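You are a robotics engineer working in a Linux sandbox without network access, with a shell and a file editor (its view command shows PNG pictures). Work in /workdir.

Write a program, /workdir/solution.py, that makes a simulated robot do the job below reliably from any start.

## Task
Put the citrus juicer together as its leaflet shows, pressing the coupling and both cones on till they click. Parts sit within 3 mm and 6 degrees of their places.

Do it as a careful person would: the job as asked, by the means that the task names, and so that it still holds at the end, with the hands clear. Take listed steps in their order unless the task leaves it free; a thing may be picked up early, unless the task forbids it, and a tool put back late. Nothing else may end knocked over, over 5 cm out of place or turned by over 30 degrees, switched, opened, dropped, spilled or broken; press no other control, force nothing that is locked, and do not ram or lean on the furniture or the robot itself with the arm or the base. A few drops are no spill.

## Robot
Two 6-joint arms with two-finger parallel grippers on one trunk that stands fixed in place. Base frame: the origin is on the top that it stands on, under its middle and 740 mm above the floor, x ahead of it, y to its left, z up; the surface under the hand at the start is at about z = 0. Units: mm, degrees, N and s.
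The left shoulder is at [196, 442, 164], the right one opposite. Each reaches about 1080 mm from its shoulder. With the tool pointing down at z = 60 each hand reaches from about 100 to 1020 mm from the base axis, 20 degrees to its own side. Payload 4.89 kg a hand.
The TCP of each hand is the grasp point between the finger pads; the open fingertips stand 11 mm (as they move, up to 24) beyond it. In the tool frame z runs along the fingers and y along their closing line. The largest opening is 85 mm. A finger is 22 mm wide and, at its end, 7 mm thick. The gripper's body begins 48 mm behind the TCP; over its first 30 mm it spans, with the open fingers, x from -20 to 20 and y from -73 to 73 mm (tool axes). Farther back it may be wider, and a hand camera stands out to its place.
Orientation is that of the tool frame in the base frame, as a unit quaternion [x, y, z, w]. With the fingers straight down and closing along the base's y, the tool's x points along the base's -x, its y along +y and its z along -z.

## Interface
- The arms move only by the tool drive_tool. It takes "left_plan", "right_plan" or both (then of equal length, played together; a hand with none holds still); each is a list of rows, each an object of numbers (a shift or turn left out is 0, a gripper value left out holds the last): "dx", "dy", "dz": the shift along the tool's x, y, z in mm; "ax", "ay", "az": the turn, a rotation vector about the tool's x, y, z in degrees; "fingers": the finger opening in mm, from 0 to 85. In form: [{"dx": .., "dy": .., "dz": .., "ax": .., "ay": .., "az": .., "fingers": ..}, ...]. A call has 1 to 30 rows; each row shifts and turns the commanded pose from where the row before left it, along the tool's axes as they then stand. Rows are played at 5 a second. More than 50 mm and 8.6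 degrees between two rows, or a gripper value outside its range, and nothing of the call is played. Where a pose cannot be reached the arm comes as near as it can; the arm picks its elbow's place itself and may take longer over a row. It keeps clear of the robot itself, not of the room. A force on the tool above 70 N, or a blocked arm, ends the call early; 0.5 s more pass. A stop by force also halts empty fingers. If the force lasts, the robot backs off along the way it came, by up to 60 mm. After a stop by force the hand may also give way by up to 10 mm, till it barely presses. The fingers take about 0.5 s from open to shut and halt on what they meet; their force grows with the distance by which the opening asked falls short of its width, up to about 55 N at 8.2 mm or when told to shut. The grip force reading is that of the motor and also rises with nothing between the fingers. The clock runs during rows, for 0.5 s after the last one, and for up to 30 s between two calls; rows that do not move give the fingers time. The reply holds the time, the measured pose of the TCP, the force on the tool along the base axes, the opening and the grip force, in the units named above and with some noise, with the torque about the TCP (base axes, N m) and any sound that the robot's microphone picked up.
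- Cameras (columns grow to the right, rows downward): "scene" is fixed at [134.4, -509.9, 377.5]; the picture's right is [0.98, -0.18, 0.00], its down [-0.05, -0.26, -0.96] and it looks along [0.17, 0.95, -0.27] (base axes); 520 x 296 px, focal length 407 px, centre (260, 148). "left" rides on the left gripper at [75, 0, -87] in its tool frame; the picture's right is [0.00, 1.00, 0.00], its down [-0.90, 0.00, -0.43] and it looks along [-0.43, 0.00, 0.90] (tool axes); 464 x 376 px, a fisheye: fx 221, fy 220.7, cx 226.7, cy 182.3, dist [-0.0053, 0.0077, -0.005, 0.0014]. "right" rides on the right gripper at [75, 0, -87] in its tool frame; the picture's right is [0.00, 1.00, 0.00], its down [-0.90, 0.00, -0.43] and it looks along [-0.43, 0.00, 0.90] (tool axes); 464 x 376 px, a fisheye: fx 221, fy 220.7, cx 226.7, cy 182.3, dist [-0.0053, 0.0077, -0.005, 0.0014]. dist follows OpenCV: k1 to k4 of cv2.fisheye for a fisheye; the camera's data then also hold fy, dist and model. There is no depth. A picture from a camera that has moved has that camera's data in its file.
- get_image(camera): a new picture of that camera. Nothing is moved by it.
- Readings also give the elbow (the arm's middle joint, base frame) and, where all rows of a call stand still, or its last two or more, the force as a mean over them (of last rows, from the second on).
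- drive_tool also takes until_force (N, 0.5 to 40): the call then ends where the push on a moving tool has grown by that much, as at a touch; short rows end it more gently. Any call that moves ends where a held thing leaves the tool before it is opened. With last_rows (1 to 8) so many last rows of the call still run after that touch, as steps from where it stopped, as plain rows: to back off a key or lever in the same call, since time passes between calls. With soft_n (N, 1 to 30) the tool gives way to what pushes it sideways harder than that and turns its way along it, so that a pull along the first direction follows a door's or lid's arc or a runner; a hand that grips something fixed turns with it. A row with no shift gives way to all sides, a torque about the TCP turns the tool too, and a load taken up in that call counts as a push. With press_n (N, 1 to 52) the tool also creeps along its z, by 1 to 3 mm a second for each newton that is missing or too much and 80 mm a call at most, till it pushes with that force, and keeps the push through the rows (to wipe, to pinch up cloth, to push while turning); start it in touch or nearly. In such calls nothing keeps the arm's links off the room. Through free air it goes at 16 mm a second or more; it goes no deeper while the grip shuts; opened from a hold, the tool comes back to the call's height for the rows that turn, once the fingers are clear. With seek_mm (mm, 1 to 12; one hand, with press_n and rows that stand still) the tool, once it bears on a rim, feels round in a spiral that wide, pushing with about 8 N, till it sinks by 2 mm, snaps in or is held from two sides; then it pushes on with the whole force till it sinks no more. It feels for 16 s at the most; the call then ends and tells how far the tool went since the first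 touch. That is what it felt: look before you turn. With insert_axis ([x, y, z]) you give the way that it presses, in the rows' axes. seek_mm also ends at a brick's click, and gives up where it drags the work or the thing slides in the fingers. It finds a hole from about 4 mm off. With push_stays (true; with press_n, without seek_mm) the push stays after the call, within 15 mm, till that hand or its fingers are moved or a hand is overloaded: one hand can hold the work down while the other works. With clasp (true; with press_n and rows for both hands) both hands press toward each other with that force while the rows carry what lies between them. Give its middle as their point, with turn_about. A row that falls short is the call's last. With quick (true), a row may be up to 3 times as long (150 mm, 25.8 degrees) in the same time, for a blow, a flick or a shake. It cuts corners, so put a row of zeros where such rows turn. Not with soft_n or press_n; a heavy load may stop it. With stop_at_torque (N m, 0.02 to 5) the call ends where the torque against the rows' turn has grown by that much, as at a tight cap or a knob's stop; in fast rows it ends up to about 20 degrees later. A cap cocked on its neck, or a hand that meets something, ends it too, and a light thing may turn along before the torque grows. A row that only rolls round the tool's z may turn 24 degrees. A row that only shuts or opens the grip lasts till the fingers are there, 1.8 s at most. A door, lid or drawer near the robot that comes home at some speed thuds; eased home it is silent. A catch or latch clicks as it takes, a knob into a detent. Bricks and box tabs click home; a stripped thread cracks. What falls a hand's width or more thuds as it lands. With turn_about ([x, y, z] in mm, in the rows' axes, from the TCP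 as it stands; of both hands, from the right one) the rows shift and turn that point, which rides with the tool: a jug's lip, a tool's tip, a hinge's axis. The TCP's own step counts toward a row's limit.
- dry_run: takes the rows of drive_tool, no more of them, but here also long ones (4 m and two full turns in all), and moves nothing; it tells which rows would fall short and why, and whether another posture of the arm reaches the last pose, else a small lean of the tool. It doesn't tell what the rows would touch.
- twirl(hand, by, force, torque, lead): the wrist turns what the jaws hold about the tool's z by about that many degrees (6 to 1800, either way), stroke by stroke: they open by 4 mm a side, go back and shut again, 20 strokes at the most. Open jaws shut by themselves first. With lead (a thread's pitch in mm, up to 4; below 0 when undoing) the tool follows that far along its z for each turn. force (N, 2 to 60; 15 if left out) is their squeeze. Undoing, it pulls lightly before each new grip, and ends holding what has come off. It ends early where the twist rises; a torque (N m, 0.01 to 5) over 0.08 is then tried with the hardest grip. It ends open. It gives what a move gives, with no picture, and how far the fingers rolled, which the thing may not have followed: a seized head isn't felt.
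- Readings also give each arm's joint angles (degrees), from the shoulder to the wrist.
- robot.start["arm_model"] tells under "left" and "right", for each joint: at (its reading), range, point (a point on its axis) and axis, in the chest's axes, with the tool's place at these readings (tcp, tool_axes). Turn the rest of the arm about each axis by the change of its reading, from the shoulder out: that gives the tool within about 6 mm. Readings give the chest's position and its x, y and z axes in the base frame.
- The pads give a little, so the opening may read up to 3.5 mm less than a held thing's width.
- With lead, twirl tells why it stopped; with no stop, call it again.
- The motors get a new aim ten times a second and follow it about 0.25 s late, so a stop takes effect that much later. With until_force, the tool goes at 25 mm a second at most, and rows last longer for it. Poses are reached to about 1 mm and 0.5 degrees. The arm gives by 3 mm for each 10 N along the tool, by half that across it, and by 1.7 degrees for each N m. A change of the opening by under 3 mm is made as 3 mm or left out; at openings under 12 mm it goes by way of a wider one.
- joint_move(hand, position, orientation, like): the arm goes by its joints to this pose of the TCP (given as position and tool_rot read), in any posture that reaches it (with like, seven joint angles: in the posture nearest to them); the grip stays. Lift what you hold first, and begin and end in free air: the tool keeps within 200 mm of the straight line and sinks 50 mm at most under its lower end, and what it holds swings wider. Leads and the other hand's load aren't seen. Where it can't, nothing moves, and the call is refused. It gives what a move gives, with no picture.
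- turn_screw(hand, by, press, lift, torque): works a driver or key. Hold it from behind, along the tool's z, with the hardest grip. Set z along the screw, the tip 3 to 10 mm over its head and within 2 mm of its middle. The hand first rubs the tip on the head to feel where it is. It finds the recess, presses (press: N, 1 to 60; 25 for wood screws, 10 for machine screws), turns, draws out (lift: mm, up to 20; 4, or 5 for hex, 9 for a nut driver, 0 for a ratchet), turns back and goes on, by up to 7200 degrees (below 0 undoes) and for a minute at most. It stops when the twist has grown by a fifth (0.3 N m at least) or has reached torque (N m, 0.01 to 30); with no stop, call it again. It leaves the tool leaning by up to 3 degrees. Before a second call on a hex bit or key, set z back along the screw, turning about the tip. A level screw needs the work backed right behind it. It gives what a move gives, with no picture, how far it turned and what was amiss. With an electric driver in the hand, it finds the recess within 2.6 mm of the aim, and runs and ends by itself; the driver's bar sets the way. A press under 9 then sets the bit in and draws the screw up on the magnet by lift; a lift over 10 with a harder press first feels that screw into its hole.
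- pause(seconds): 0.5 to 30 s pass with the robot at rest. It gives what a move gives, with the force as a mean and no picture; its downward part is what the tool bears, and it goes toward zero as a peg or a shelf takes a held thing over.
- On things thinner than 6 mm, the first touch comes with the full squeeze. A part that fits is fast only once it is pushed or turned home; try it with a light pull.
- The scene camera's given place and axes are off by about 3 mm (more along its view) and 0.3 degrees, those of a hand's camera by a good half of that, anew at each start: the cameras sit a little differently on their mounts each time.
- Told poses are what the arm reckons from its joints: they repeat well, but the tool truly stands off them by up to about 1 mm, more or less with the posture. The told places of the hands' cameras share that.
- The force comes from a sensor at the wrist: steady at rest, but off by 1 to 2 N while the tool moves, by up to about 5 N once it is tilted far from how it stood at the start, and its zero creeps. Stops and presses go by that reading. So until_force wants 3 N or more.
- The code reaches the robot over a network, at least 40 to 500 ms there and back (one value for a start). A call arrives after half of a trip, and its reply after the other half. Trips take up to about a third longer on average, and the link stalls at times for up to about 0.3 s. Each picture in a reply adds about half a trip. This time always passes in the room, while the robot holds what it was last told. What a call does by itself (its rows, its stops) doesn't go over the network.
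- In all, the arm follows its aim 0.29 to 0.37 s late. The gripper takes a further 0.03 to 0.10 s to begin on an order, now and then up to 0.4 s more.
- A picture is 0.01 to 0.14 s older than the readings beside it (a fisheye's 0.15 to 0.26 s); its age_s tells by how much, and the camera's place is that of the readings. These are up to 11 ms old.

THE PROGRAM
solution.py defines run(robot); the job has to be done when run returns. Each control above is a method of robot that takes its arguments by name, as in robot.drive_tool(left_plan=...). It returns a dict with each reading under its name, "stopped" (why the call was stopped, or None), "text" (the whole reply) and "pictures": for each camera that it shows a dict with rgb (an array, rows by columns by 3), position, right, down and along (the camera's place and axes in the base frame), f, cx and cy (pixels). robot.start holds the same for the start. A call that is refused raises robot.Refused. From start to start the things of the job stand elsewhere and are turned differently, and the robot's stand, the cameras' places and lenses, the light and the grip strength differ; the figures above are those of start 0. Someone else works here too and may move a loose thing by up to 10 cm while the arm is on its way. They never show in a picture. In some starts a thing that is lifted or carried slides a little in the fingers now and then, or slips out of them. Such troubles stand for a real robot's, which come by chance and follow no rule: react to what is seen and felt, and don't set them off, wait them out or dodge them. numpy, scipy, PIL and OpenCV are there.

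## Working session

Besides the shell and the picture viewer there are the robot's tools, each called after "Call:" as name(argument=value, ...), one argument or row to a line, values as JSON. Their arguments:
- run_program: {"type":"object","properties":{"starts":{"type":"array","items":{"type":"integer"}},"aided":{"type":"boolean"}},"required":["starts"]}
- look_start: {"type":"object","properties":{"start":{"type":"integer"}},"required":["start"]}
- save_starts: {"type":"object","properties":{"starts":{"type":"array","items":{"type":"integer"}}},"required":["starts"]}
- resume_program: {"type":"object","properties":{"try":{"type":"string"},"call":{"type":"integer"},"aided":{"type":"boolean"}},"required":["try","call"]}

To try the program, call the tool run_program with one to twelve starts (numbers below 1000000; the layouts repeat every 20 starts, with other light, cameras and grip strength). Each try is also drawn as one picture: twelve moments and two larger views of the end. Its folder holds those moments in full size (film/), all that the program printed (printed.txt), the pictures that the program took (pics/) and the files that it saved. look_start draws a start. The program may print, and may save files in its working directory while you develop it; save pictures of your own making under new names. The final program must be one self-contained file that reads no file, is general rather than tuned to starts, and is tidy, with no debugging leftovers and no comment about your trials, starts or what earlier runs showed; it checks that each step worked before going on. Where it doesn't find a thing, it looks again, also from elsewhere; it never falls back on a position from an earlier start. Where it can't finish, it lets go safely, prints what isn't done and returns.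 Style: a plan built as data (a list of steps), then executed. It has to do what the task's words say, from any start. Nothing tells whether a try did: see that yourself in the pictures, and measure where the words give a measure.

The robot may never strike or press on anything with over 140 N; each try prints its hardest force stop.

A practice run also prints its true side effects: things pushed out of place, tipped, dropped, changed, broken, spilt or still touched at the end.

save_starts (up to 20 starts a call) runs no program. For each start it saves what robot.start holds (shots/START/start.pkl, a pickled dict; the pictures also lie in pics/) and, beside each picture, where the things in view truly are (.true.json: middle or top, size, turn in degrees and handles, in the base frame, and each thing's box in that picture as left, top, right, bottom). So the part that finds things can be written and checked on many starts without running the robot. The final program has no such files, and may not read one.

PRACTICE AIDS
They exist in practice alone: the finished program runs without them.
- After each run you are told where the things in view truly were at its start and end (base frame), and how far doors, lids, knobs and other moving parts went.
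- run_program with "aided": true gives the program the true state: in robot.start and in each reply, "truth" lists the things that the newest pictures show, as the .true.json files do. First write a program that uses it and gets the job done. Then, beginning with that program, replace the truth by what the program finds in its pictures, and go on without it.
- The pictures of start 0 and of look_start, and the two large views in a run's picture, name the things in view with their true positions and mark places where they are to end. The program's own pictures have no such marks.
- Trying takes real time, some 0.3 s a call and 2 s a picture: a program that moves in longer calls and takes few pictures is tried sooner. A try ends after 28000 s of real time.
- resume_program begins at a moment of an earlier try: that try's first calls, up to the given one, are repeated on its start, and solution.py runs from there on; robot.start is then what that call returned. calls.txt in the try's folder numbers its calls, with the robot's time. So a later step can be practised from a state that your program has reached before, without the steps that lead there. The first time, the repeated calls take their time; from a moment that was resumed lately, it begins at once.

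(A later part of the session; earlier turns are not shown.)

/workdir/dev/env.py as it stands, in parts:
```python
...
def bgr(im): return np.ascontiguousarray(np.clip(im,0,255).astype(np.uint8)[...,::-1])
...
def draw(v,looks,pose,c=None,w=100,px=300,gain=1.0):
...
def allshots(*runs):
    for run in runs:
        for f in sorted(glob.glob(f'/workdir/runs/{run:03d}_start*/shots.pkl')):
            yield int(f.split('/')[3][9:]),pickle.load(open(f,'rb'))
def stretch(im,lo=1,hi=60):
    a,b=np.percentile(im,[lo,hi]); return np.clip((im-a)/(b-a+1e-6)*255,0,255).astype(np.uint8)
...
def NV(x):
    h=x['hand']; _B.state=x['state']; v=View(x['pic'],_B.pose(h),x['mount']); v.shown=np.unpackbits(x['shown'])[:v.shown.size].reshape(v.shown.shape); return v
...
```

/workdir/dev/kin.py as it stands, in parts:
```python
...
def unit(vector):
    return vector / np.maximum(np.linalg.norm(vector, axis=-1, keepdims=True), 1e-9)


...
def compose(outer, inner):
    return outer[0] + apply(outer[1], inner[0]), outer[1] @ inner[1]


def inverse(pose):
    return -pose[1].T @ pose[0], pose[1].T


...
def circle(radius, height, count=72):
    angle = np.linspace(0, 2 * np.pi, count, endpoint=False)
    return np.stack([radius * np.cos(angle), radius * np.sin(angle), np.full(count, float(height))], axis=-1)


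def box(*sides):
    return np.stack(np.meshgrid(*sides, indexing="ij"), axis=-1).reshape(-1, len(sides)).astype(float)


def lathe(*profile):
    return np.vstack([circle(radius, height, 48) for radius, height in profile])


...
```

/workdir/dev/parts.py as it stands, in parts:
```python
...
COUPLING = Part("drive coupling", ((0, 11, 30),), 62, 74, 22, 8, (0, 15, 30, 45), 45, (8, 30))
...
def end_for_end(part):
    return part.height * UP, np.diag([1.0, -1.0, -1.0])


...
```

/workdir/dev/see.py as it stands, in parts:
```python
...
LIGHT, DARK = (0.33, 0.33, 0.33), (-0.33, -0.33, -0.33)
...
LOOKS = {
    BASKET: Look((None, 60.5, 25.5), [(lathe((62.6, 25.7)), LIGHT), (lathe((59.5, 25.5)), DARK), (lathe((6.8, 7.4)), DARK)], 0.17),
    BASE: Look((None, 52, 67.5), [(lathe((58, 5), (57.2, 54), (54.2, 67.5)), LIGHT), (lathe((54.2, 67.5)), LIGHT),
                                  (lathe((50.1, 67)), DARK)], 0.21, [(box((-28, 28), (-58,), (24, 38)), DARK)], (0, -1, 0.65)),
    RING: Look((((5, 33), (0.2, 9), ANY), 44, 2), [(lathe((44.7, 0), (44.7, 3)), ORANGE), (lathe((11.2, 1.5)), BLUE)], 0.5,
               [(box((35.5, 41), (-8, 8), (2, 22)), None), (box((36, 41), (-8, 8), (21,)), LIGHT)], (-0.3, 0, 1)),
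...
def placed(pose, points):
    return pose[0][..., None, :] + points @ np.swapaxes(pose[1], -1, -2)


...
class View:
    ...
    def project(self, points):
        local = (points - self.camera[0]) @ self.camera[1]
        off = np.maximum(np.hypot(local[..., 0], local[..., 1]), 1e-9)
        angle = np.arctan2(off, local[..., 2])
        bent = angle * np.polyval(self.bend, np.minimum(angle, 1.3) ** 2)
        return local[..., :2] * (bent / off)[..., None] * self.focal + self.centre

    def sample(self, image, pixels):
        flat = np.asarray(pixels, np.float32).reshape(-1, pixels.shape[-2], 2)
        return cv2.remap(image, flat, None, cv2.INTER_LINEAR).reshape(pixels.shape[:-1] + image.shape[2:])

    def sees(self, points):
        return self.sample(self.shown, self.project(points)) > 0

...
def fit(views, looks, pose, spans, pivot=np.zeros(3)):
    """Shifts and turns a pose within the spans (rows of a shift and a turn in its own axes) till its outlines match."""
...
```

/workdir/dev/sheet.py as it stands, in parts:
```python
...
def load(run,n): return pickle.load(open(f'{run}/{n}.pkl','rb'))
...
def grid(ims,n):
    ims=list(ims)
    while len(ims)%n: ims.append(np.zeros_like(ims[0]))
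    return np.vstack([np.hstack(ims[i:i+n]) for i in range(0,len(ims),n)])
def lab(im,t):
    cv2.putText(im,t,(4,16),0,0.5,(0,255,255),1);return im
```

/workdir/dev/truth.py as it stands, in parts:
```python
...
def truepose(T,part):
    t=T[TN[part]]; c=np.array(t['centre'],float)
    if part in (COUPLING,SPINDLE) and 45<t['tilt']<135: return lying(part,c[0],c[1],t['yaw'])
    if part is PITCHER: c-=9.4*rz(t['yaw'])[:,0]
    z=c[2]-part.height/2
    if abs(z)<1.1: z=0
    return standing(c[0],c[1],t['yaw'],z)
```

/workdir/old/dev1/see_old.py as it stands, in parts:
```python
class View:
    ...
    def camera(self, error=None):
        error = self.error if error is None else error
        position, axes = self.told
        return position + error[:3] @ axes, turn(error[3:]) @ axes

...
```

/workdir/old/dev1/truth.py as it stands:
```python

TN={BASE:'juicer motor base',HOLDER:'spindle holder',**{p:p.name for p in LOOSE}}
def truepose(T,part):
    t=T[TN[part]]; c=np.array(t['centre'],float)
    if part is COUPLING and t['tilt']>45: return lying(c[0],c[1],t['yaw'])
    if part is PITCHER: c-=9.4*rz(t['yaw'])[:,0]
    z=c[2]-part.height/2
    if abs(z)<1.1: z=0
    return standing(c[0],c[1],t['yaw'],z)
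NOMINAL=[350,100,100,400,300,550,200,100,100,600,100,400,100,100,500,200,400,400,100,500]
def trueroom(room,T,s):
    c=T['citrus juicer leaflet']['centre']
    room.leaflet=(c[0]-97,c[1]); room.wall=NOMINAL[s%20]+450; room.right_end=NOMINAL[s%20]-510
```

```bash
cd /workdir; cat dev/motion.py; cat dev/plan.py
```

```text
class Trouble(Exception):
    pass


MAST = np.vstack([np.linspace([12, 0, 110, 22], [-160, 0, 780, 22], 24),
                  [[-145, 0, 900, 85], [0, 0, 40, 45], [50, 0, 100, 32], [-40, 0, 100, 32]]])
HEADROOM = 100.0


class Room:
    def __init__(self):
        self.posts = {}
        self.wall = 560.0
        self.leaflet = None
        self.right_end = None

    def leaflet_body(self):
        front, middle = self.leaflet
        return np.array([(front - 3 + x, middle + y, z) for x, z in ((0, 0), (140, 268), (200, 0)) for y in (-216, 216)])

    def from_fixtures(self, points, radii):
        x, y, z = np.moveaxis(points, -1, 0)
        gaps = [self.wall - 10 - y]
        if self.leaflet is None:
            gaps.append(np.maximum(450 - x, z - 280))
        else:
            front, middle = self.leaflet
            slope = (front - x) * 0.885 + z * 0.466
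            gaps.append(np.maximum.reduce([slope, z - 268, np.abs(y - middle) - 213]) - 12)
            gaps.append(np.maximum.reduce([slope, z - 268, y - self.right_end + 40]) - 12)
            gaps.append(np.maximum(z - 25, y - self.right_end))
            gaps.append(np.maximum(z - 115, y - self.right_end + 60))
            gaps.append(front + 190 - x)
        return (np.minimum.reduce(gaps) - radii).min(axis=1)

    def from_things(self, points, radii, skip=()):
        x, y, z = np.moveaxis(points, -1, 0)
        gaps = np.full(x.shape, np.inf)
        for px, py, radius, height in [post for thing, posts in self.posts.items() if thing not in skip for post in posts]:
            side, top = np.hypot(x - px, y - py) - radius, z - height
            gaps = np.minimum(gaps, np.where((side > 0) & (top > 0), np.hypot(side, top), np.maximum(side, top)) - 4)
        return (gaps - radii).min(axis=1)


def rows_through(poses):
    rows = []
    for (p, axes), (q, next_axes) in zip(poses, poses[1:]):
        values = [*(axes.T @ (q - p)), *turn_of(axes.T @ next_axes)]
        rows.append(dict(zip(("dx", "dy", "dz", "ax", "ay", "az"), map(float, values))))
    return rows


def blend(start, end, share):
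    return start[0] + share * (end[0] - start[0]), turn(share * turn_of(end[1] @ start[1].T)) @ start[1]


def apart(first, second):
    return np.linalg.norm(first[0] - second[0]), np.linalg.norm(turn_of(first[1] @ second[1].T))


def straight(start, end, step):
    distance, angle = apart(start, end)
    count = max(1, math.ceil(distance / step), math.ceil(angle / 7.8))
    return [blend(start, end, (i + 1) / count) for i in range(count)]


class Body:
    def __init__(self, robot):
        self.robot = robot
        self.state = robot.start
        self.arms = {hand: Arm(hand, robot.start) for hand in HANDS}
        self.room = Room()
        self.loads = {hand: () for hand in HANDS}
        self.aims = {hand: self.pose(hand) for hand in HANDS}
        self.clicks = 0
        self.random = np.random.default_rng(0)

    def other(self, hand):
        return HANDS[1 - HANDS.index(hand)]

    def pose(self, hand):
        return np.array(self.state[hand + "_position"]), Rotation.from_quat(self.state[hand + "_tool_rot"]).as_matrix()

    def joints(self, hand):
        return np.delete(self.state[hand + "_joint angles"], 2)

    def gap(self, hand):
        return self.state[hand + "_finger_gap"]

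    def shape(self, hand):
        return self.arms[hand].balls(self.joints(hand), self.gap(hand), self.loads[hand])

    def margins(self, hand, joints, gap, load=(), skip=(), partner=True):
        """For each posture, its least clearance from things and from the robot itself, and its height over the bench."""
        arm = self.arms[hand]
        joints = np.atleast_2d(joints)
        result = np.full((2, len(joints)), -999.0)
        with np.errstate(invalid="ignore"):
            valid = ((joints > arm.limits[:, 0] + 4) & (joints < arm.limits[:, 1] - 3)).all(axis=1)
            valid &= (joints[:, 2] > 14) & (np.abs(joints[:, 4] - 90) < 62)
        if not valid.any():
            return result
        groups = arm.balls(joints[valid], gap, load)
        moving, wrist, tool = joined(groups[1:]), joined(groups[5:]), groups[8]
        beside = self.shape(self.other(hand))
        result[0, valid] = np.minimum.reduce([
            between(joined(groups[:3]), wrist) - 34,
            between(joined(groups[4:6]), (tool[0][:, 2:], tool[1][2:])) - 25,
            between(moving, (MAST[None, :, :3], MAST[:, 3])) - 12,
            between(moving, joined(beside if partner else beside[:1])) - 40,
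            self.room.from_fixtures(*joined(groups[2:])),
            self.room.from_things(*moving, skip)])
        result[1, valid] = (wrist[0][..., 2] - wrist[1])[:, wrist[1] > 8].min(axis=1)
        return result

    def slack(self, *posture, **options):
        return self.margins(*posture, **options).min(axis=0)

    def force(self, hand):
        return np.array(self.state[hand + "_force"])

    def listen(self, reply):
        self.clicks += any(word in str(reply.get("heard", "")) for word in ("snap", "click"))
        return reply

    def drive(self, hand, rows, **options):
        for first in range(0, len(rows), 30):
            self.state = self.listen(self.robot.drive_tool(**{hand + "_plan": rows[first:first + 30]}, **options))
            if self.state["stopped"]:
                self.aims[hand] = self.pose(hand)
                break
        return self.state["stopped"]

    def follow(self, hand, poses, fingers=None, **options):
        """Drives through the poses. Rows count from the commanded pose, which is kept track of here."""
        rows = rows_through([self.aims[hand], *poses])
        if fingers is not None:
            rows[0]["fingers"] = float(fingers)
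        self.aims[hand] = poses[-1]
        return self.drive(hand, rows, **options)

    def line(self, hand, pose, step=40.0, fingers=None):
        if self.follow(hand, straight(self.aims[hand], pose, step), fingers):
            raise Trouble(f"the {hand} arm was stopped on its way")

    def shift(self, hand, height, step=40.0):
        self.line(hand, raised(self.aims[hand], height), step)

    def feel(self, hand, pose, step):
        """Moves toward the pose until something is touched; tells whether it was."""
        return bool(self.follow(hand, straight(self.aims[hand], pose, step), until_force=3.5))

    def settle(self, hand):
        """Lets a free hand come to rest, so that further moves count from where it truly is."""
        self.state = self.listen(self.robot.pause(seconds=0.5))
        self.aims[hand] = self.pose(hand)

    def grip(self, hand, gap):
        self.drive(hand, [{"fingers": float(gap)}, {}, {}])

    def route(self, hand, start, goal, gap, load=()):
        arm = self.arms[hand]

        def margins(joints):
            return self.margins(hand, joints, gap, load) - [[0], [HEADROOM]]

        def free(a, b):
            along = np.linspace(0, 1, int(np.abs(b - a).max() / 2.5) + 3)
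            least = np.minimum(ends[:, :1] * (a is start) * (1 - along), ends[:, 1:] * (b is goal) * along) - 1
            return (margins(a + along[:, None] * (b - a)) >= least).all()

        ends = np.minimum(margins([start, goal]), 0)
        if free(start, goal):
            return [start, goal]
        nodes = [start, goal]
        for spread in (8, 18, 35):
            share = self.random.uniform(0, 1, (60, 1)).round(1).clip(0, 1)
            share[:15], share[15:30] = 0, 1
            position, axes = arm.pose(start + share * (goal - start))
            position = position + self.random.normal(0, 3 * spread, (60, 3)) + UP * self.random.uniform(20, 220, (60, 1))
            vias = arm.joints(position, axes)
            vias[:, 5] = (start + share * (goal - start))[:, 5] + self.random.normal(0, spread, 60)
            nodes += list(vias[margins(vias).min(axis=0) > 5][:30])
            table = np.array(nodes)
            cost = np.linalg.norm((table[:, None] - table) * [1, 1, 1, 0.6, 0.6, 0.3], axis=-1) + 10
            known = set()
            for _ in range(150):
                before = shortest_path(cost, indices=0, return_predecessors=True)[1]
                if before[1] < 0:
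                    break
                chain = [1]
                while chain[0] != 0:
                    chain.insert(0, before[chain[0]])
                for i, j in zip(chain, chain[1:]):
                    if (i, j) not in known and not free(nodes[i], nodes[j]):
                        cost[i, j] = cost[j, i] = np.inf
                        break
                    known.add((i, j))
                else:
                    return [nodes[i] for i in chain]
        return None

    def sweep(self, hand, route, step=44.0, angle=7.5):
        fine = np.vstack([np.linspace(a, b, int(np.abs(b - a).max() / 0.3) + 2) for a, b in zip(route, route[1:])])
        position, axes = self.arms[hand].pose(fine)
        swing = np.degrees(Rotation.from_matrix(axes[1:] @ axes[:-1].transpose(0, 2, 1)).magnitude())
        effort = np.maximum(np.linalg.norm(np.diff(position, axis=0), axis=1) / step, swing / angle)
        effort = np.concatenate([[0], np.cumsum(effort)])
        picks = np.searchsorted(effort, np.linspace(0, effort[-1], math.ceil(effort[-1] * 1.08) + 2)).clip(0, len(fine) - 1)
        return list(zip(position[picks], axes[picks]))

    def in_reach(self, hand, poses, gap):
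        if len(poses) > 31:
            poses = [poses[i] for i in np.linspace(0, len(poses) - 1, 31).round().astype(int)]
        rows = rows_through([self.pose(hand)] + poses[1:])
        rows[0]["fingers"] = float(np.clip(gap, 0, 85))
        return "fall short" not in self.listen(self.robot.dry_run(**{hand + "_plan": rows}))["text"]

    def travel_to(self, hand, goal, fingers=None):
        gap = max(self.gap(hand), fingers or 0)
        for _ in range(3):
            route = self.route(hand, self.joints(hand), goal, gap, self.loads[hand])
            if route is None:
                break
            poses = self.sweep(hand, route)
            if not self.in_reach(hand, poses, gap):
                continue
            stopped = self.follow(hand, straight(self.aims[hand], poses[1], 46) + poses[2:], fingers)
            if stopped or apart(self.pose(hand), poses[-1])[0] > 6:
                self.aims[hand] = self.pose(hand)
                raise Trouble(f"the {hand} arm was stopped on its way")
            return True
        return False

    def make_room(self, hand, joints, gap, load=()):
        idle = self.other(hand)
        worker = joined(self.arms[hand].balls(joints, gap, load)[1:])
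        if between(worker, joined(self.shape(idle))).min() > 110:
            return True
        rests = np.array([[heading, lift, 55 - lift, 55, 90, 0] for heading in range(-60, 91, 15) for lift in (-12, 0)], float)
        rests = rests[self.slack(idle, rests, 85) > 5]
        shapes = joined(self.arms[idle].balls(rests, 85))
        room = np.array([between(worker, (points[None], shapes[1])).min() for points in shapes[0]])
        if between(worker, joined(self.shape(idle))).min() > max(room.max(initial=0) - 15, 42):
            return True
        order = np.argsort(-np.minimum(room, 200) + 0.1 * np.abs(rests[:, 0]))
        return any(self.travel_to(idle, rests[i]) for i in order[:4] if room[i] > 40)

    def travel(self, hand, pose, fingers=None, then=()):
        """Takes the hand to the pose, with the other arm out of the way of that one and of those that follow."""
        gap = max(self.gap(hand), fingers or 0)
        joints = self.arms[hand].joints(*stacked([pose, *then]))
        if self.make_room(hand, joints, gap, self.loads[hand]) and self.travel_to(hand, joints[0], fingers):
            return True
        way = np.vstack([np.linspace(self.joints(hand), joints[0], 8)[1:], joints])
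        return self.make_room(hand, way, gap, self.loads[hand]) and self.travel_to(hand, joints[0], fingers)

    def reach(self, hand, pose, fingers=None, then=()):
        if not self.travel(hand, pose, fingers, then):
            raise Trouble(f"the {hand} arm finds no way")


APPROACH = ((0, 0), (45, 0), (45, 45), (110, 0))
AMPLE = 15.0


class Carry(NamedTuple):
    hand: str
    grasp: Grasps
    goal: tuple
    to_seat: bool


class Planner(Body):
    def __init__(self, robot):
        super().__init__(robot)
        self.where = {}
        self.fitted = [BASE]

    def note(self, part, pose):
        self.where[part] = pose
        self.room.posts[part] = posts_of(part, pose)

    def room_for(self, hand, tools, gap, skip):
        """The least clearance on the way down to each of the tool poses; the fingers have to close level."""
        slack = np.where((np.abs(tools[1][:, 2, 1]) < 0.05) & (tools[1][:, 2, 2] < -0.45), AMPLE, -1.0)
        for rise, back in APPROACH:
            alive = np.flatnonzero(slack >= 0)
            joints = self.arms[hand].joints(*raised(pick_out(tools, alive), rise, back))
            slack[alive] = np.minimum(slack[alive], self.slack(hand, joints, gap, skip=skip, partner=False))
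        return np.where(slack >= 0, slack, -np.inf)

    def detour(self, hand, tools):
        """A small price for turning the wrist far from how it stands."""
        return 1.5 * np.sqrt(np.abs(3 - (tools[1] * self.pose(hand)[1]).sum(axis=(-1, -2))))

    def worth(self, hand, part, pose, grasps):
        """How good each grasp is for taking the part from the pose or for leaving it there."""
        skip = {part, HOLDER} if part is SPINDLE and not is_lying(pose) else {part}
        if pose[0][2] > COUPLING.seat - 10:
            skip |= set(self.fitted) - {RING}
        return self.room_for(hand, compose(pose, grasps.tools), grasps.opening, skip) - grasps.prices

    def seats(self, part):
        """The poses that the part may take in the juicer, those that turn it least first."""
        key, period = KEYS.get(part, (part, 15))
        yaws = yaw_of(self.where[key]) + np.arange(0, 360, period)
        yaws = sorted(yaws, key=lambda yaw: abs(wrap(yaw - yaw_of(self.where[part]) - 180 * is_lying(self.where[part]))))
        return [standing(*self.where[BASE][0][:2], yaw, part.seat) for yaw in yaws]

    def spots(self, part, near):
        """Free places on the bench, the roomy and near ones first."""
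        spots = box(range(200, 540, 30), range(-330, 900, 30), [10])
        clear = np.minimum.reduce([self.room.from_things(spots[:, None], 0, {part}), self.room.from_fixtures(spots[:, None], 0),
                                   *(np.linalg.norm((spots - arm.root)[:, :2], axis=1) - 170 for arm in self.arms.values())])
        clear -= max(part.radius, part.height / 2)
        order = np.argsort(np.linalg.norm((spots - near)[:, :2], axis=1) - 5 * np.minimum(clear, 60))
        return spots[order[clear[order] > 12], :2]

    def resting_poses(self, part, spot):
        return [lying(part, *spot, yaw) if part in (COUPLING, SPINDLE) else standing(*spot, yaw) for yaw in range(0, 360, 30)]

    def best_seats(self, hand, part, grasps):
        """For each grasp, the worth of its best seat, and that seat."""
        seats = self.seats(part)
        worth, best = np.full(len(grasps.prices), -np.inf), np.zeros(len(grasps.prices), int)
        for index, seat in enumerate(seats):
            price = 3 * index / len(seats)
            wanting = np.flatnonzero(worth < AMPLE - price)
            value = self.worth(hand, part, seat, grasps.only(wanting)) + grasps.prices[wanting] - price
            better = value > worth[wanting]
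            worth[wanting[better]], best[wanting[better]] = value[better], index
        return worth, [seats[index] for index in best]

    def choose(self, part):
        """The next carry: to the part's seat, or else to a place from which a hand can take it there."""
        pose = self.where[part]
        picks = [(hand, grasps, self.worth(hand, part, pose, grasps) - self.detour(hand, compose(pose, grasps.tools)))
                 for hand in HANDS for grasps in grasps_of(part, pose)]
        picks = [(hand, grasps.only(np.isfinite(worth)), worth[np.isfinite(worth)]) for hand, grasps, worth in picks]
        options = []
        for hand, grasps, worth in picks:
            if grasps.seats:
                at_seat, seats = self.best_seats(hand, part, grasps)
                options += [(value, Carry(hand, grasps.only(i), seats[i], True))
                            for i, value in enumerate(worth + at_seat) if value > -np.inf]
        options = options or self.stagings(part, picks)
        if not options:
            raise Trouble(f"no hand reaches the {part.name}")
        return max(options, key=lambda option: option[0])[1]

    def stagings(self, part, picks):
        final = grasps_of(part, self.resting_poses(part, (0, 0))[0])[0]
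        finals = {hand: final.only(np.isfinite(self.best_seats(hand, part, final)[0])) for hand in HANDS}
        options = []
        for rank, spot in enumerate(self.spots(part, self.where[part][0])[:120:2]):
            for rest in self.resting_poses(part, spot):
                onward = max(self.worth(hand, part, rest, finals[hand]).max(initial=-np.inf) for hand in HANDS)
                for hand, grasps, worth in picks if onward > -np.inf else ():
                    values = worth + self.worth(hand, part, rest, grasps) + onward - rank
                    options += [(value, Carry(hand, grasps.only(i), rest, False)) for i, value in enumerate(values) if value > -np.inf]
            if options and rank >= 3:
                break
        return options
```

```bash
cd /workdir; for s in 7 9 10 13 17; do echo "=== $s"; cat runs/022_start$s/log.txt | grep -v " find \| look \|calibr\|orient juice\|orient pulp"| cut -c1-160 | head -70; done
```

```text
=== 7
  22  survey  wall 548.0 leaflet (np.float64(534.0), np.float64(74.0))
  32   track motor base True 0.37 at [141.2 147.6  37. ] yaw 88 ERR [ 0.2  1.6 -0. ] yaw -104 tilt 0
  48   track motor base True 0.22 at [137.7 141.6  37. ] yaw 0 ERR [-3.3 -4.4 -0. ] yaw 168 tilt 0
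  62   track motor base False 0.19 at [137.7 141.6  37. ] yaw 0 ERR [-3.3 -4.4 -0. ] yaw 168 tilt 0
  67   track motor base True 0.71 at [139.1 145.6  37. ] yaw 0 ERR [-1.9 -0.4 -0. ] yaw 168 tilt 0
  73    NOROUTE left [75. -0. 55. 55. 90. -0.] [ 98.  -1. 127.  92. 102. 163.] [[52.0, 22.0], [577.0, 108.0]] other [ 0.   0.2 54.6 54.7 90.   0.1]
  77    NOROUTE left [75. -0. 55. 55. 90. -0.] [ 98.  -1. 127.  92. 102. 163.] [[52.0, 22.0], [577.0, 108.0]] other [-45.    0.   54.9  55.   89.9   0. ]
  89   track motor base True 0.3 at [143.1 146.8  37. ] yaw 2 ERR [ 2.1  0.8 -0. ] yaw 170 tilt 0
 103   track motor base True 0.27 at [135.1 150.2  37. ] yaw 118 ERR [-5.9  4.2 -0. ] yaw -74 tilt 0
 116   track motor base True 0.64 at [140.4 143.8  37. ] yaw -156 ERR [-0.6 -2.2  0. ] yaw 12 tilt 0
 128   track motor base True 0.22 at [137.2 147.9  37. ] yaw -156 ERR [-3.8  1.9  0. ] yaw 12 tilt 0
 128  orient motor base at [137.2 147.9  37. ] yaw -156 ERR [-3.8  1.9  0. ] yaw 12 tilt 0
 140   read_coupling  [0.72, 0.36, 0.51] False at [426.1 -43.2  11. ] yaw 86 lying ERR [-1.9 -1.2  0. ] yaw 3 tilt 91
 152   read_coupling  [0.75, 0.35, 0.55] True at [426.1 -43.2  11. ] yaw 86 lying ERR [-1.9 -1.2  0. ] yaw 3 tilt 91
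 152  orient drive coupling at [426.1 -43.2  11. ] yaw 86 lying ERR [-1.9 -1.2  0. ] yaw 3 tilt 91
 163  read_coupling  [0.75, 0.4, 0.54] False at [426.1 -43.2  11. ] yaw 86 lying ERR [-1.9 -1.2  0. ] yaw 3 tilt 91
 174  read_coupling  [0.75, 0.44, 0.58] False at [426.1 -43.2  11. ] yaw 86 lying ERR [-1.9 -1.2  0. ] yaw 3 tilt 91
DONE
cpu 7
=== 9
  37  survey  wall 1049.0 leaflet (np.float64(537.0), np.float64(542.0))
  52   track motor base True 0.33 at [355.8 535.5  37. ] yaw 38 ERR [ 0.8 -1.5  0. ] yaw 1 tilt 0
  52  orient motor base at [355.8 535.5  37. ] yaw 38 ERR [ 0.8 -1.5  0. ] yaw 1 tilt 0
  69   track juice pitcher True 0.5 at [132.  798.7  30. ] yaw 108 ERR [-1.4  0.4  0. ] yaw -68 tilt 0
  79   track juice pitcher True 0.37 at [135.2 798.3  30. ] yaw -76 ERR [1.8 0.  0. ] yaw 108 tilt 0
  84   track juice pitcher True 0.54 at [135.  798.8  30. ] yaw 176 ERR [1.6 0.5 0. ] yaw 0 tilt 0
  88   track juice pitcher True 0.6 at [133.4 799.5  30. ] yaw 176 ERR [-0.   1.2  0. ] yaw 0 tilt 0
  94   track juice pitcher True 0.54 at [132.8 798.   30. ] yaw 176 ERR [-0.6 -0.4  0. ] yaw 0 tilt 0
 104   track juice pitcher True 0.52 at [134.5 798.2  30. ] yaw 176 ERR [ 1.1 -0.2  0. ] yaw 0 tilt 0
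 111   read_coupling  [0.73, 0.32, 0.57] True at [215.1 362.   11. ] yaw -117 lying ERR [-0.9 -2.   0. ] yaw 1 tilt 91
 111  orient drive coupling at [215.1 362.   11. ] yaw -117 lying ERR [-0.9 -2.   0. ] yaw 1 tilt 91
 124  read_coupling  [0.77, 0.43, 0.57] False at [215.1 362.   11. ] yaw -117 lying ERR [-0.9 -2.   0. ] yaw 1 tilt 91
 136  read_coupling  [0.7, 0.3, 0.5] True at [215.1 362.   11. ] yaw -117 lying ERR [-0.9 -2.   0. ] yaw 1 tilt 91
DONE
cpu 5
=== 10
  18  survey  wall 551.0 leaflet (np.float64(540.0), np.float64(95.0))
  26   track motor base False 0.04 at [394. 119.  37.] yaw 0 ERR [-9. 67.  0.] yaw -75 tilt 0
  33   track motor base False 0.05 at [394. 119.  37.] yaw 0 ERR [-9. 67.  0.] yaw -75 tilt 0
  40   track motor base True 0.45 at [401.9  52.3  37. ] yaw 76 ERR [-1.1  0.3  0. ] yaw 1 tilt 0
  40  orient motor base at [401.9  52.3  37. ] yaw 76 ERR [-1.1  0.3  0. ] yaw 1 tilt 0
  44   read_coupling  [0.75, 0.27, 0.59] True at [ 236.6 -105.4   11. ] yaw 171 lying ERR [-1.4 -1.4  0. ] yaw 0 tilt 91
  44  orient drive coupling at [ 236.6 -105.4   11. ] yaw 171 lying ERR [-1.4 -1.4  0. ] yaw 0 tilt 91
  55  read_coupling  [0.78, 0.37, 0.41] False at [ 236.6 -105.4   11. ] yaw 171 lying ERR [-1.4 -1.4  0. ] yaw 0 tilt 91
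  75   track drive coupling True 0.76 at [ 238.  -104.3   11. ] yaw 171 lying ERR [ 0.  -0.3  0. ] yaw 0 tilt 91
  75  read_coupling  [0.0, 0.0, 0.76] False at [ 238.  -104.3   11. ] yaw 171 lying ERR [ 0.  -0.3  0. ] yaw 0 tilt 91
DONE
cpu 4
=== 13
  22  survey  wall 551.0 leaflet (np.float64(540.0), np.float64(98.0))
  31   track motor base True 0.38 at [410.6 103.1  37. ] yaw 80 ERR [ 0.6  3.1 -0. ] yaw 2 tilt 0
  43   track motor base True 0.27 at [407.2  98.5  37. ] yaw -142 ERR [-2.8 -1.5  0. ] yaw 140 tilt 0
  50   track motor base True 0.26 at [410.4  98.7  37. ] yaw 76 ERR [ 0.4 -1.3  0. ] yaw -2 tilt 0
  59   track motor base True 0.37 at [409.7 100.7  37. ] yaw 78 ERR [-0.3  0.7  0. ] yaw 0 tilt 0
  59  orient motor base at [409.7 100.7  37. ] yaw 78 ERR [-0.3  0.7  0. ] yaw 0 tilt 0
  64   read_coupling  [0.75, 0.36, 0.42] False at [295.5 -28.4  11. ] yaw 139 lying ERR [-2.5 -1.4  0. ] yaw 1 tilt 91
  64      NOROUTE left [ 46.  13. 148. 199.  76. -18.] [  0. -12.  67.  55.  90.   0.] [[32.0, 52.0], [80.0, 568.0]] other [  34.3   28.    93.4  117.1   87.3 -
  79   read_coupling  [0.73, 0.29, 0.53] True at [295.5 -28.4  11. ] yaw 139 lying ERR [-2.5 -1.4  0. ] yaw 1 tilt 91
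  79  orient drive coupling at [295.5 -28.4  11. ] yaw 139 lying ERR [-2.5 -1.4  0. ] yaw 1 tilt 91
  93  read_coupling  [0.74, 0.35, 0.48] False at [295.5 -28.4  11. ] yaw 139 lying ERR [-2.5 -1.4  0. ] yaw 1 tilt 91
 105  read_coupling  [0.74, 0.28, 0.54] True at [295.5 -28.4  11. ] yaw 139 lying ERR [-2.5 -1.4  0. ] yaw 1 tilt 91
DONE
cpu 9
=== 17
  36  survey  wall 851.0 leaflet (np.float64(543.0), np.float64(398.0))
  44   track motor base True 0.25 at [408.9 390.6  37. ] yaw 52 ERR [ 0.9 -0.4  0. ] yaw 7 tilt 0
  48   track motor base True 0.4 at [407.5 391.1  37. ] yaw 44 ERR [-0.5  0.1  0. ] yaw -1 tilt 0
  48  orient motor base at [407.5 391.1  37. ] yaw 44 ERR [-0.5  0.1  0. ] yaw -1 tilt 0
  52   read_coupling  [0.67, 0.34, 0.6] True at [173.1 364.6  11. ] yaw -150 lying ERR [-0.9 -1.4  0. ] yaw 0 tilt 91
  52  orient drive coupling at [173.1 364.6  11. ] yaw -150 lying ERR [-0.9 -1.4  0. ] yaw 0 tilt 91
  69  read_coupling  [0.75, 0.35, 0.39] False at [173.1 364.6  11. ] yaw -150 lying ERR [-0.9 -1.4  0. ] yaw 0 tilt 91
  86  read_coupling  [0.71, 0.32, 0.59] True at [173.1 364.6  11. ] yaw -150 lying ERR [-0.9 -1.4  0. ] yaw 0 tilt 91
DONE
cpu 4
```

```bash
cd /workdir; cat dev/env.py; cat dev/truth.py; cat dev/exp_look.py; cat dev/pick.py
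```

```text
import sys,pickle,glob,json,time
sys.path.insert(0,'/workdir/dev')
from sheet import *
for f in ('kin','motion','parts','plan','see','eyes','job'): exec(open(f'/workdir/dev/{f}.py').read())
def shots(run,start='*'): return pickle.load(open(glob.glob(f'/workdir/runs/{run:03d}_start{start}/shots.pkl')[0],'rb'))
def bgr(im): return np.ascontiguousarray(np.clip(im,0,255).astype(np.uint8)[...,::-1])
def survey(s):
    f=[g for g in glob.glob(f'/workdir/runs/*_start{s}/shots.pkl') if 9<=int(g.split('/')[3][:3])<=11][0]
    return pickle.load(open(f,'rb'))
_start=pickle.load(open('/workdir/shots/0/start.pkl','rb'))
class _R: start=_start
_B=Body(_R)
MOUNT=np.array([75.,0,-87])
np.set_printoptions(suppress=True,linewidth=170)
def mkview(sh,err=np.zeros(3),fingers=True):
    h=sh['hand']; _B.state=sh['state']
    v=View(sh['pic'],_B.pose(h),MOUNT+err)
    if fingers:
        for b in finger_bodies(_B.gap(h)): v.hide(placed(v.tool,b))
        balls=joined(_B.shape(h)[:5]+_B.shape(_B.other(h))+[(MAST[None,:,:3],MAST[:,3])])
        v.hide_balls(balls[0][0],balls[1])
    return v
def draw(v,looks,pose,c=None,w=100,px=300,gain=1.0):
    c=pose[0] if c is None else c
    d=unit(c-v.camera[0]); u=unit(v.camera[1][:,0]-d*(v.camera[1][:,0]@d)); t=np.cross(d,u); D=np.linalg.norm(c-v.camera[0])
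    g=(np.indices((px,px))[::-1]+.5)*w/px-w/2
    pix=v.project(c+g[0][...,None]*u+g[1][...,None]*t)
    im=bgr(v.sample(v.rgb,pix)*gain); im[v.sample(v.shown,pix)==0,0]=200
    for body,tint in looks:
        P=placed(pose,outline((v.camera[0]-pose[0])@pose[1],body))-v.camera[0]
        for p in np.stack([P@u,P@t],-1)/(P@d)[:,None]*D*px/w+px/2-.5: cv2.circle(im,tuple(np.round(p*16).astype(int)),10,(255,0,255),-1,cv2.LINE_AA,4)
    return im
exec(open('/workdir/dev/truth.py').read())
def allshots(*runs):
    for run in runs:
        for f in sorted(glob.glob(f'/workdir/runs/{run:03d}_start*/shots.pkl')):
            yield int(f.split('/')[3][9:]),pickle.load(open(f,'rb'))
def stretch(im,lo=1,hi=60):
    a,b=np.percentile(im,[lo,hi]); return np.clip((im-a)/(b-a+1e-6)*255,0,255).astype(np.uint8)
PARTS={p.name:p for p in TN}
def calib(S):
    out={}
    for h in HANDS:
        V=[mkview(x,fingers=False) for x in S if x['tag']=='survey' and x['hand']==h][:1]
        p,sc=fit(V,PADS,V[0].tool,np.c_[np.diag([6,6,7]),np.zeros((3,3))]); out[h]=-compose(inverse(V[0].tool),p)[0]
    return out
def dataset(*runs):
    for run in runs:
        try: C=pickle.load(open(f'/tmp/calib{run}.pkl','rb'))
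        except Exception: C={}
        for s,S in allshots(run):
            if s not in C: C[s]=calib(S); pickle.dump(C,open(f'/tmp/calib{run}.pkl','wb'))
            for x in S: x['err']=C[s][x['hand']]; x['start']=s; x['run']=run
            yield s,S
def V(x): return mkview(x,x['err'])
def slides(pose,r): return np.c_[r*pose[1][:2],np.zeros((2,3))]

def NV(x):
    h=x['hand']; _B.state=x['state']; v=View(x['pic'],_B.pose(h),x['mount']); v.shown=np.unpackbits(x['shown'])[:v.shown.size].reshape(v.shown.shape); return v
is_upright=lambda p:p[1][2,2]>0.9

TN={BASE:'juicer motor base',HOLDER:'spindle holder',**{p:p.name for p in (COUPLING,SPINDLE,PITCHER,BASKET,RING,LIME,LEMON,COVER)}}
LOOSE=(COUPLING,SPINDLE,PITCHER,BASKET,RING,LIME,LEMON,COVER)
def truepose(T,part):
    t=T[TN[part]]; c=np.array(t['centre'],float)
    if part in (COUPLING,SPINDLE) and 45<t['tilt']<135: return lying(part,c[0],c[1],t['yaw'])
    if part is PITCHER: c-=9.4*rz(t['yaw'])[:,0]
    z=c[2]-part.height/2
    if abs(z)<1.1: z=0
    return standing(c[0],c[1],t['yaw'],z)
def body(j):
    j.survey(); j.orient(BASE); j.orient(PITCHER); j.orient(RING); j.orient(COUPLING)
    for a in (0,1): j.oriented.discard(COUPLING); j.read_coupling(a)
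def run(robot): devrun(robot,body)
exec(open('/workdir/dev/env.py').read())
run,start,tag=int(sys.argv[1]),sys.argv[2],sys.argv[3]
S=[s for s in shots(run,start) if s['tag'].startswith(tag)]
if len(sys.argv)>4: S=[S[int(i)] for i in sys.argv[4].split(',')]
ims=[lab(bgr(s['pic']['rgb']),f"{s['tag']} {s['part']}") for s in S]
cv2.imwrite('/workdir/v/a.png',grid(ims,min(4 if len(ims)>6 else 3,len(ims))))
```

```bash
cd /workdir; cat dev/sheet.py; cat > /tmp/c1.py <<'E'
exec(open('/workdir/dev/env.py').read())
ims=[]; D=[]
for s,S in allshots(22):
    for i,x in enumerate(S):
        if x['tag'].split()[-2:]==['read_coupling','inspect']:
            v=NV(x); t=truepose(x['truth'],COUPLING)
            hexend=(v.camera[0]-t[0])@t[1][:,2]>0
            p=t if hexend else compose(t,end_for_end(COUPLING))
            D.append((s,i,x,hexend,p))
            im=draw(v,[],p,placed(p,np.array([[0,0,24.]]))[0],w=50,px=170)
            ims.append((hexend,lab(stretch(im,1,70),f'{s}/{i} {"hex" if hexend else "bore"}')))
ims.sort(key=lambda e:e[0])
cv2.imwrite('/workdir/v/a.png',grid([i for _,i in ims],8)); pickle.dump(D,open('/tmp/cpl.pkl','wb'))
E
python3 /tmp/c1.py
```

```text
import sys,pickle,cv2,numpy as np,glob
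sys.path.insert(0,'/workdir/dev')
from und import *
def load(run,n): return pickle.load(open(f'{run}/{n}.pkl','rb'))
def persp(pic,c,w,px=500):
    c=np.array(c,float);d=c-pic['position'];d/=np.linalg.norm(d)
    if abs(d[2])>0.99: u=np.array([0,-1.,0]);u-=d*(u@d)
    else: u=np.cross(d,[0,0,1.])
    u/=np.linalg.norm(u);v=np.cross(d,u)
    im=np.ascontiguousarray(rect(pic,c,u,v,w,w,px/w+1e-6))
    return im
def grid(ims,n):
    ims=list(ims)
    while len(ims)%n: ims.append(np.zeros_like(ims[0]))
    return np.vstack([np.hstack(ims[i:i+n]) for i in range(0,len(ims),n)])
def lab(im,t):
    cv2.putText(im,t,(4,16),0,0.5,(0,255,255),1);return im
```

View /workdir/v/a.png

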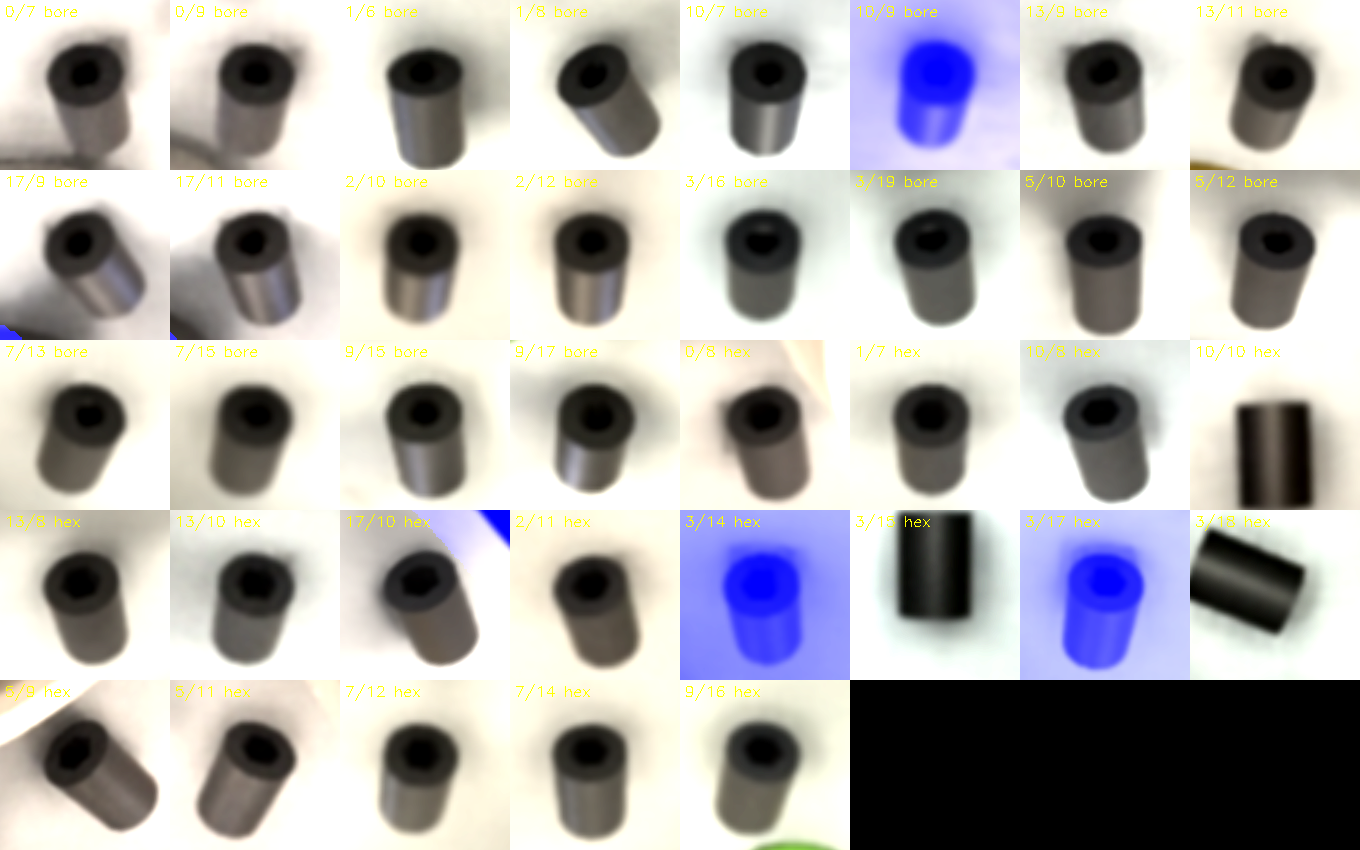

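```bash
cd /workdir; cat > /tmp/c2.py <<'E'
exec(open('/workdir/dev/env.py').read())
D=pickle.load(open('/tmp/cpl.pkl','rb')); ims=[]
for s,i,x,hexend,p in sorted(D,key=lambda d:d[3]):
    v=NV(x); 
    if v.sees(p[0][None])[0]==0: v.shown[:]=1
    ray=unit(v.camera[0]-placed(p,np.array([[0,0,30.]]))[0])
    if ray@p[1][:,2]<0.4: continue
    seen,score=fit([v],LOOKS[COUPLING].outlines,p,np.eye(2,6)*5)
    face,s2=fit([v],[(lathe((4.5,30)),DARK)],seen,np.eye(2,6)*2)
    R=np.arange(0,11,.25)
    prof=np.array([v.sample(v.rgb,v.project(placed(face,circle(r,30,48)))[None]).mean() for r in R])
    lo=prof[R<2].mean(); hi=prof[(R>6.9)&(R<8.1)].mean()
    area=np.sqrt((np.clip((hi-prof)/(hi-lo),0,1)*2*R*.25)[R<7.1].sum())
    rs=np.arange(3,7,.1); sc=[fit([v],[(lathe((r,30)),DARK)],face,np.eye(2,6)*.7)[1] for r in rs]
    print(s,i,'hex ' if hexend else 'bore','cos %.2f d %.0f'%(ray@p[1][:,2],np.linalg.norm(v.camera[0]-p[0])),'lo %.0f hi %.0f area r %.2f'%(lo,hi,area),'fit r %.1f %.2f'%(rs[np.argmax(sc)],max(sc)),compose(inverse(seen),face)[0].round(1))
    g=np.linspace(-14,14,140); P=box(g,g,[30]).reshape(140,140,3)
    ims.append(lab(bgr((v.sample(v.rgb,v.project(placed(face,P.reshape(-1,3))).reshape(140,140,2))-lo*.8)/(hi-lo*.8)*170),f'{s}/{i} {"hex" if hexend else "b"}'))
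cv2.imwrite('/workdir/v/a.png',grid(ims,9))
E
python3 /tmp/c2.py
```

```text
0 7 bore cos 0.81 d 187 lo 5 hi 27 area r 4.52 fit r 4.1 0.57 [-0.1  0.2 -0. ]
0 9 bore cos 0.81 d 207 lo 3 hi 28 area r 4.32 fit r 4.0 0.58 [-0.1  0.   0. ]
1 6 bore cos 0.61 d 200 lo 4 hi 20 area r 4.12 fit r 3.7 0.57 [0.8 0.2 0. ]
1 8 bore cos 0.70 d 167 lo 5 hi 26 area r 4.31 fit r 4.1 0.57 [0.4 0.2 0. ]
10 7 bore cos 0.79 d 187 lo 6 hi 35 area r 4.31 fit r 4.0 0.59 [ 0.4  0.1 -0. ]
10 9 bore cos 0.86 d 212 lo 6 hi 25 area r 4.50 fit r 3.9 0.58 [ 0.3 -0.4 -0. ]
13 9 bore cos 0.82 d 196 lo 5 hi 30 area r 4.31 fit r 4.1 0.53 [ 0.2 -0.2 -0. ]
13 11 bore cos 0.86 d 211 lo 9 hi 30 area r 4.58 fit r 4.1 0.54 [0.2 0.  0. ]
17 9 bore cos 0.79 d 215 lo 5 hi 36 area r 4.38 fit r 4.0 0.60 [0.  0.2 0. ]
17 11 bore cos 0.78 d 193 lo 7 hi 34 area r 4.41 fit r 4.1 0.59 [0.2 0.  0. ]
2 10 bore cos 0.84 d 214 lo 5 hi 35 area r 4.46 fit r 3.7 0.62 [-0.6  0.   0. ]
2 12 bore cos 0.79 d 179 lo 4 hi 33 area r 4.51 fit r 4.1 0.63 [ 0.   0.1 -0. ]
3 16 bore cos 0.84 d 235 lo 8 hi 27 area r 4.07 fit r 3.7 0.54 [ 1.  -0.4  0. ]
3 19 bore cos 0.77 d 212 lo 4 hi 20 area r 4.17 fit r 3.9 0.56 [1.2 0.  0. ]
5 10 bore cos 0.69 d 198 lo 5 hi 25 area r 4.61 fit r 4.2 0.58 [ 0.3 -0.2  0. ]
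5 12 bore cos 0.72 d 168 lo 5 hi 28 area r 4.25 fit r 4.0 0.60 [0.6 0.3 0. ]
7 13 bore cos 0.81 d 194 lo 4 hi 29 area r 3.84 fit r 3.4 0.60 [0.6 0.4 0. ]
7 15 bore cos 0.82 d 235 lo 6 hi 29 area r 4.14 fit r 3.5 0.63 [0.4 0.2 0. ]
9 15 bore cos 0.78 d 216 lo 6 hi 30 area r 4.50 fit r 4.1 0.58 [0.  0.1 0. ]
9 17 bore cos 0.86 d 220 lo 8 hi 23 area r 4.78 fit r 4.4 0.52 [0.4 0.7 0. ]
0 8 hex  cos 0.79 d 204 lo 5 hi 27 area r 5.19 fit r 5.0 0.60 [0.  0.4 0. ]
1 7 hex  cos 0.85 d 209 lo 5 hi 28 area r 5.27 fit r 5.0 0.63 [ 0.  -0.3  0. ]
10 8 hex  cos 0.72 d 183 lo 5 hi 29 area r 5.44 fit r 5.2 0.65 [ 0.  -0.3  0. ]
13 8 hex  cos 0.82 d 185 lo 4 hi 23 area r 5.33 fit r 5.2 0.59 [-0.2 -0.3  0. ]
13 10 hex  cos 0.84 d 207 lo 4 hi 26 area r 5.21 fit r 5.0 0.58 [-0.4  0.6  0. ]
17 10 hex  cos 0.76 d 193 lo 5 hi 27 area r 5.39 fit r 5.3 0.62 [0. 0. 0.]
2 11 hex  cos 0.81 d 223 lo 12 hi 43 area r 5.23 fit r 4.8 0.60 [-0.2  0.6  0. ]
3 14 hex  cos 0.84 d 197 lo 2 hi 21 area r 5.15 fit r 5.0 0.58 [ 0.  -0.6 -0. ]
3 17 hex  cos 0.76 d 167 lo 2 hi 28 area r 5.26 fit r 5.0 0.59 [ 0.   0.8 -0. ]
5 9 hex  cos 0.65 d 165 lo 3 hi 24 area r 5.30 fit r 5.3 0.58 [ 0.2 -0.4  0. ]
5 11 hex  cos 0.70 d 183 lo 3 hi 27 area r 5.40 fit r 5.0 0.61 [-0.4  0.5  0. ]
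7 12 hex  cos 0.85 d 208 lo 2 hi 26 area r 5.16 fit r 4.9 0.61 [-0.3  0.2 -0. ]
7 14 hex  cos 0.77 d 199 lo 3 hi 30 area r 5.18 fit r 4.8 0.63 [-0.1  0.   0. ]
9 16 hex  cos 0.80 d 232 lo 2 hi 25 area r 5.25 fit r 4.9 0.66 [-0.3 -0.3  0. ]
```

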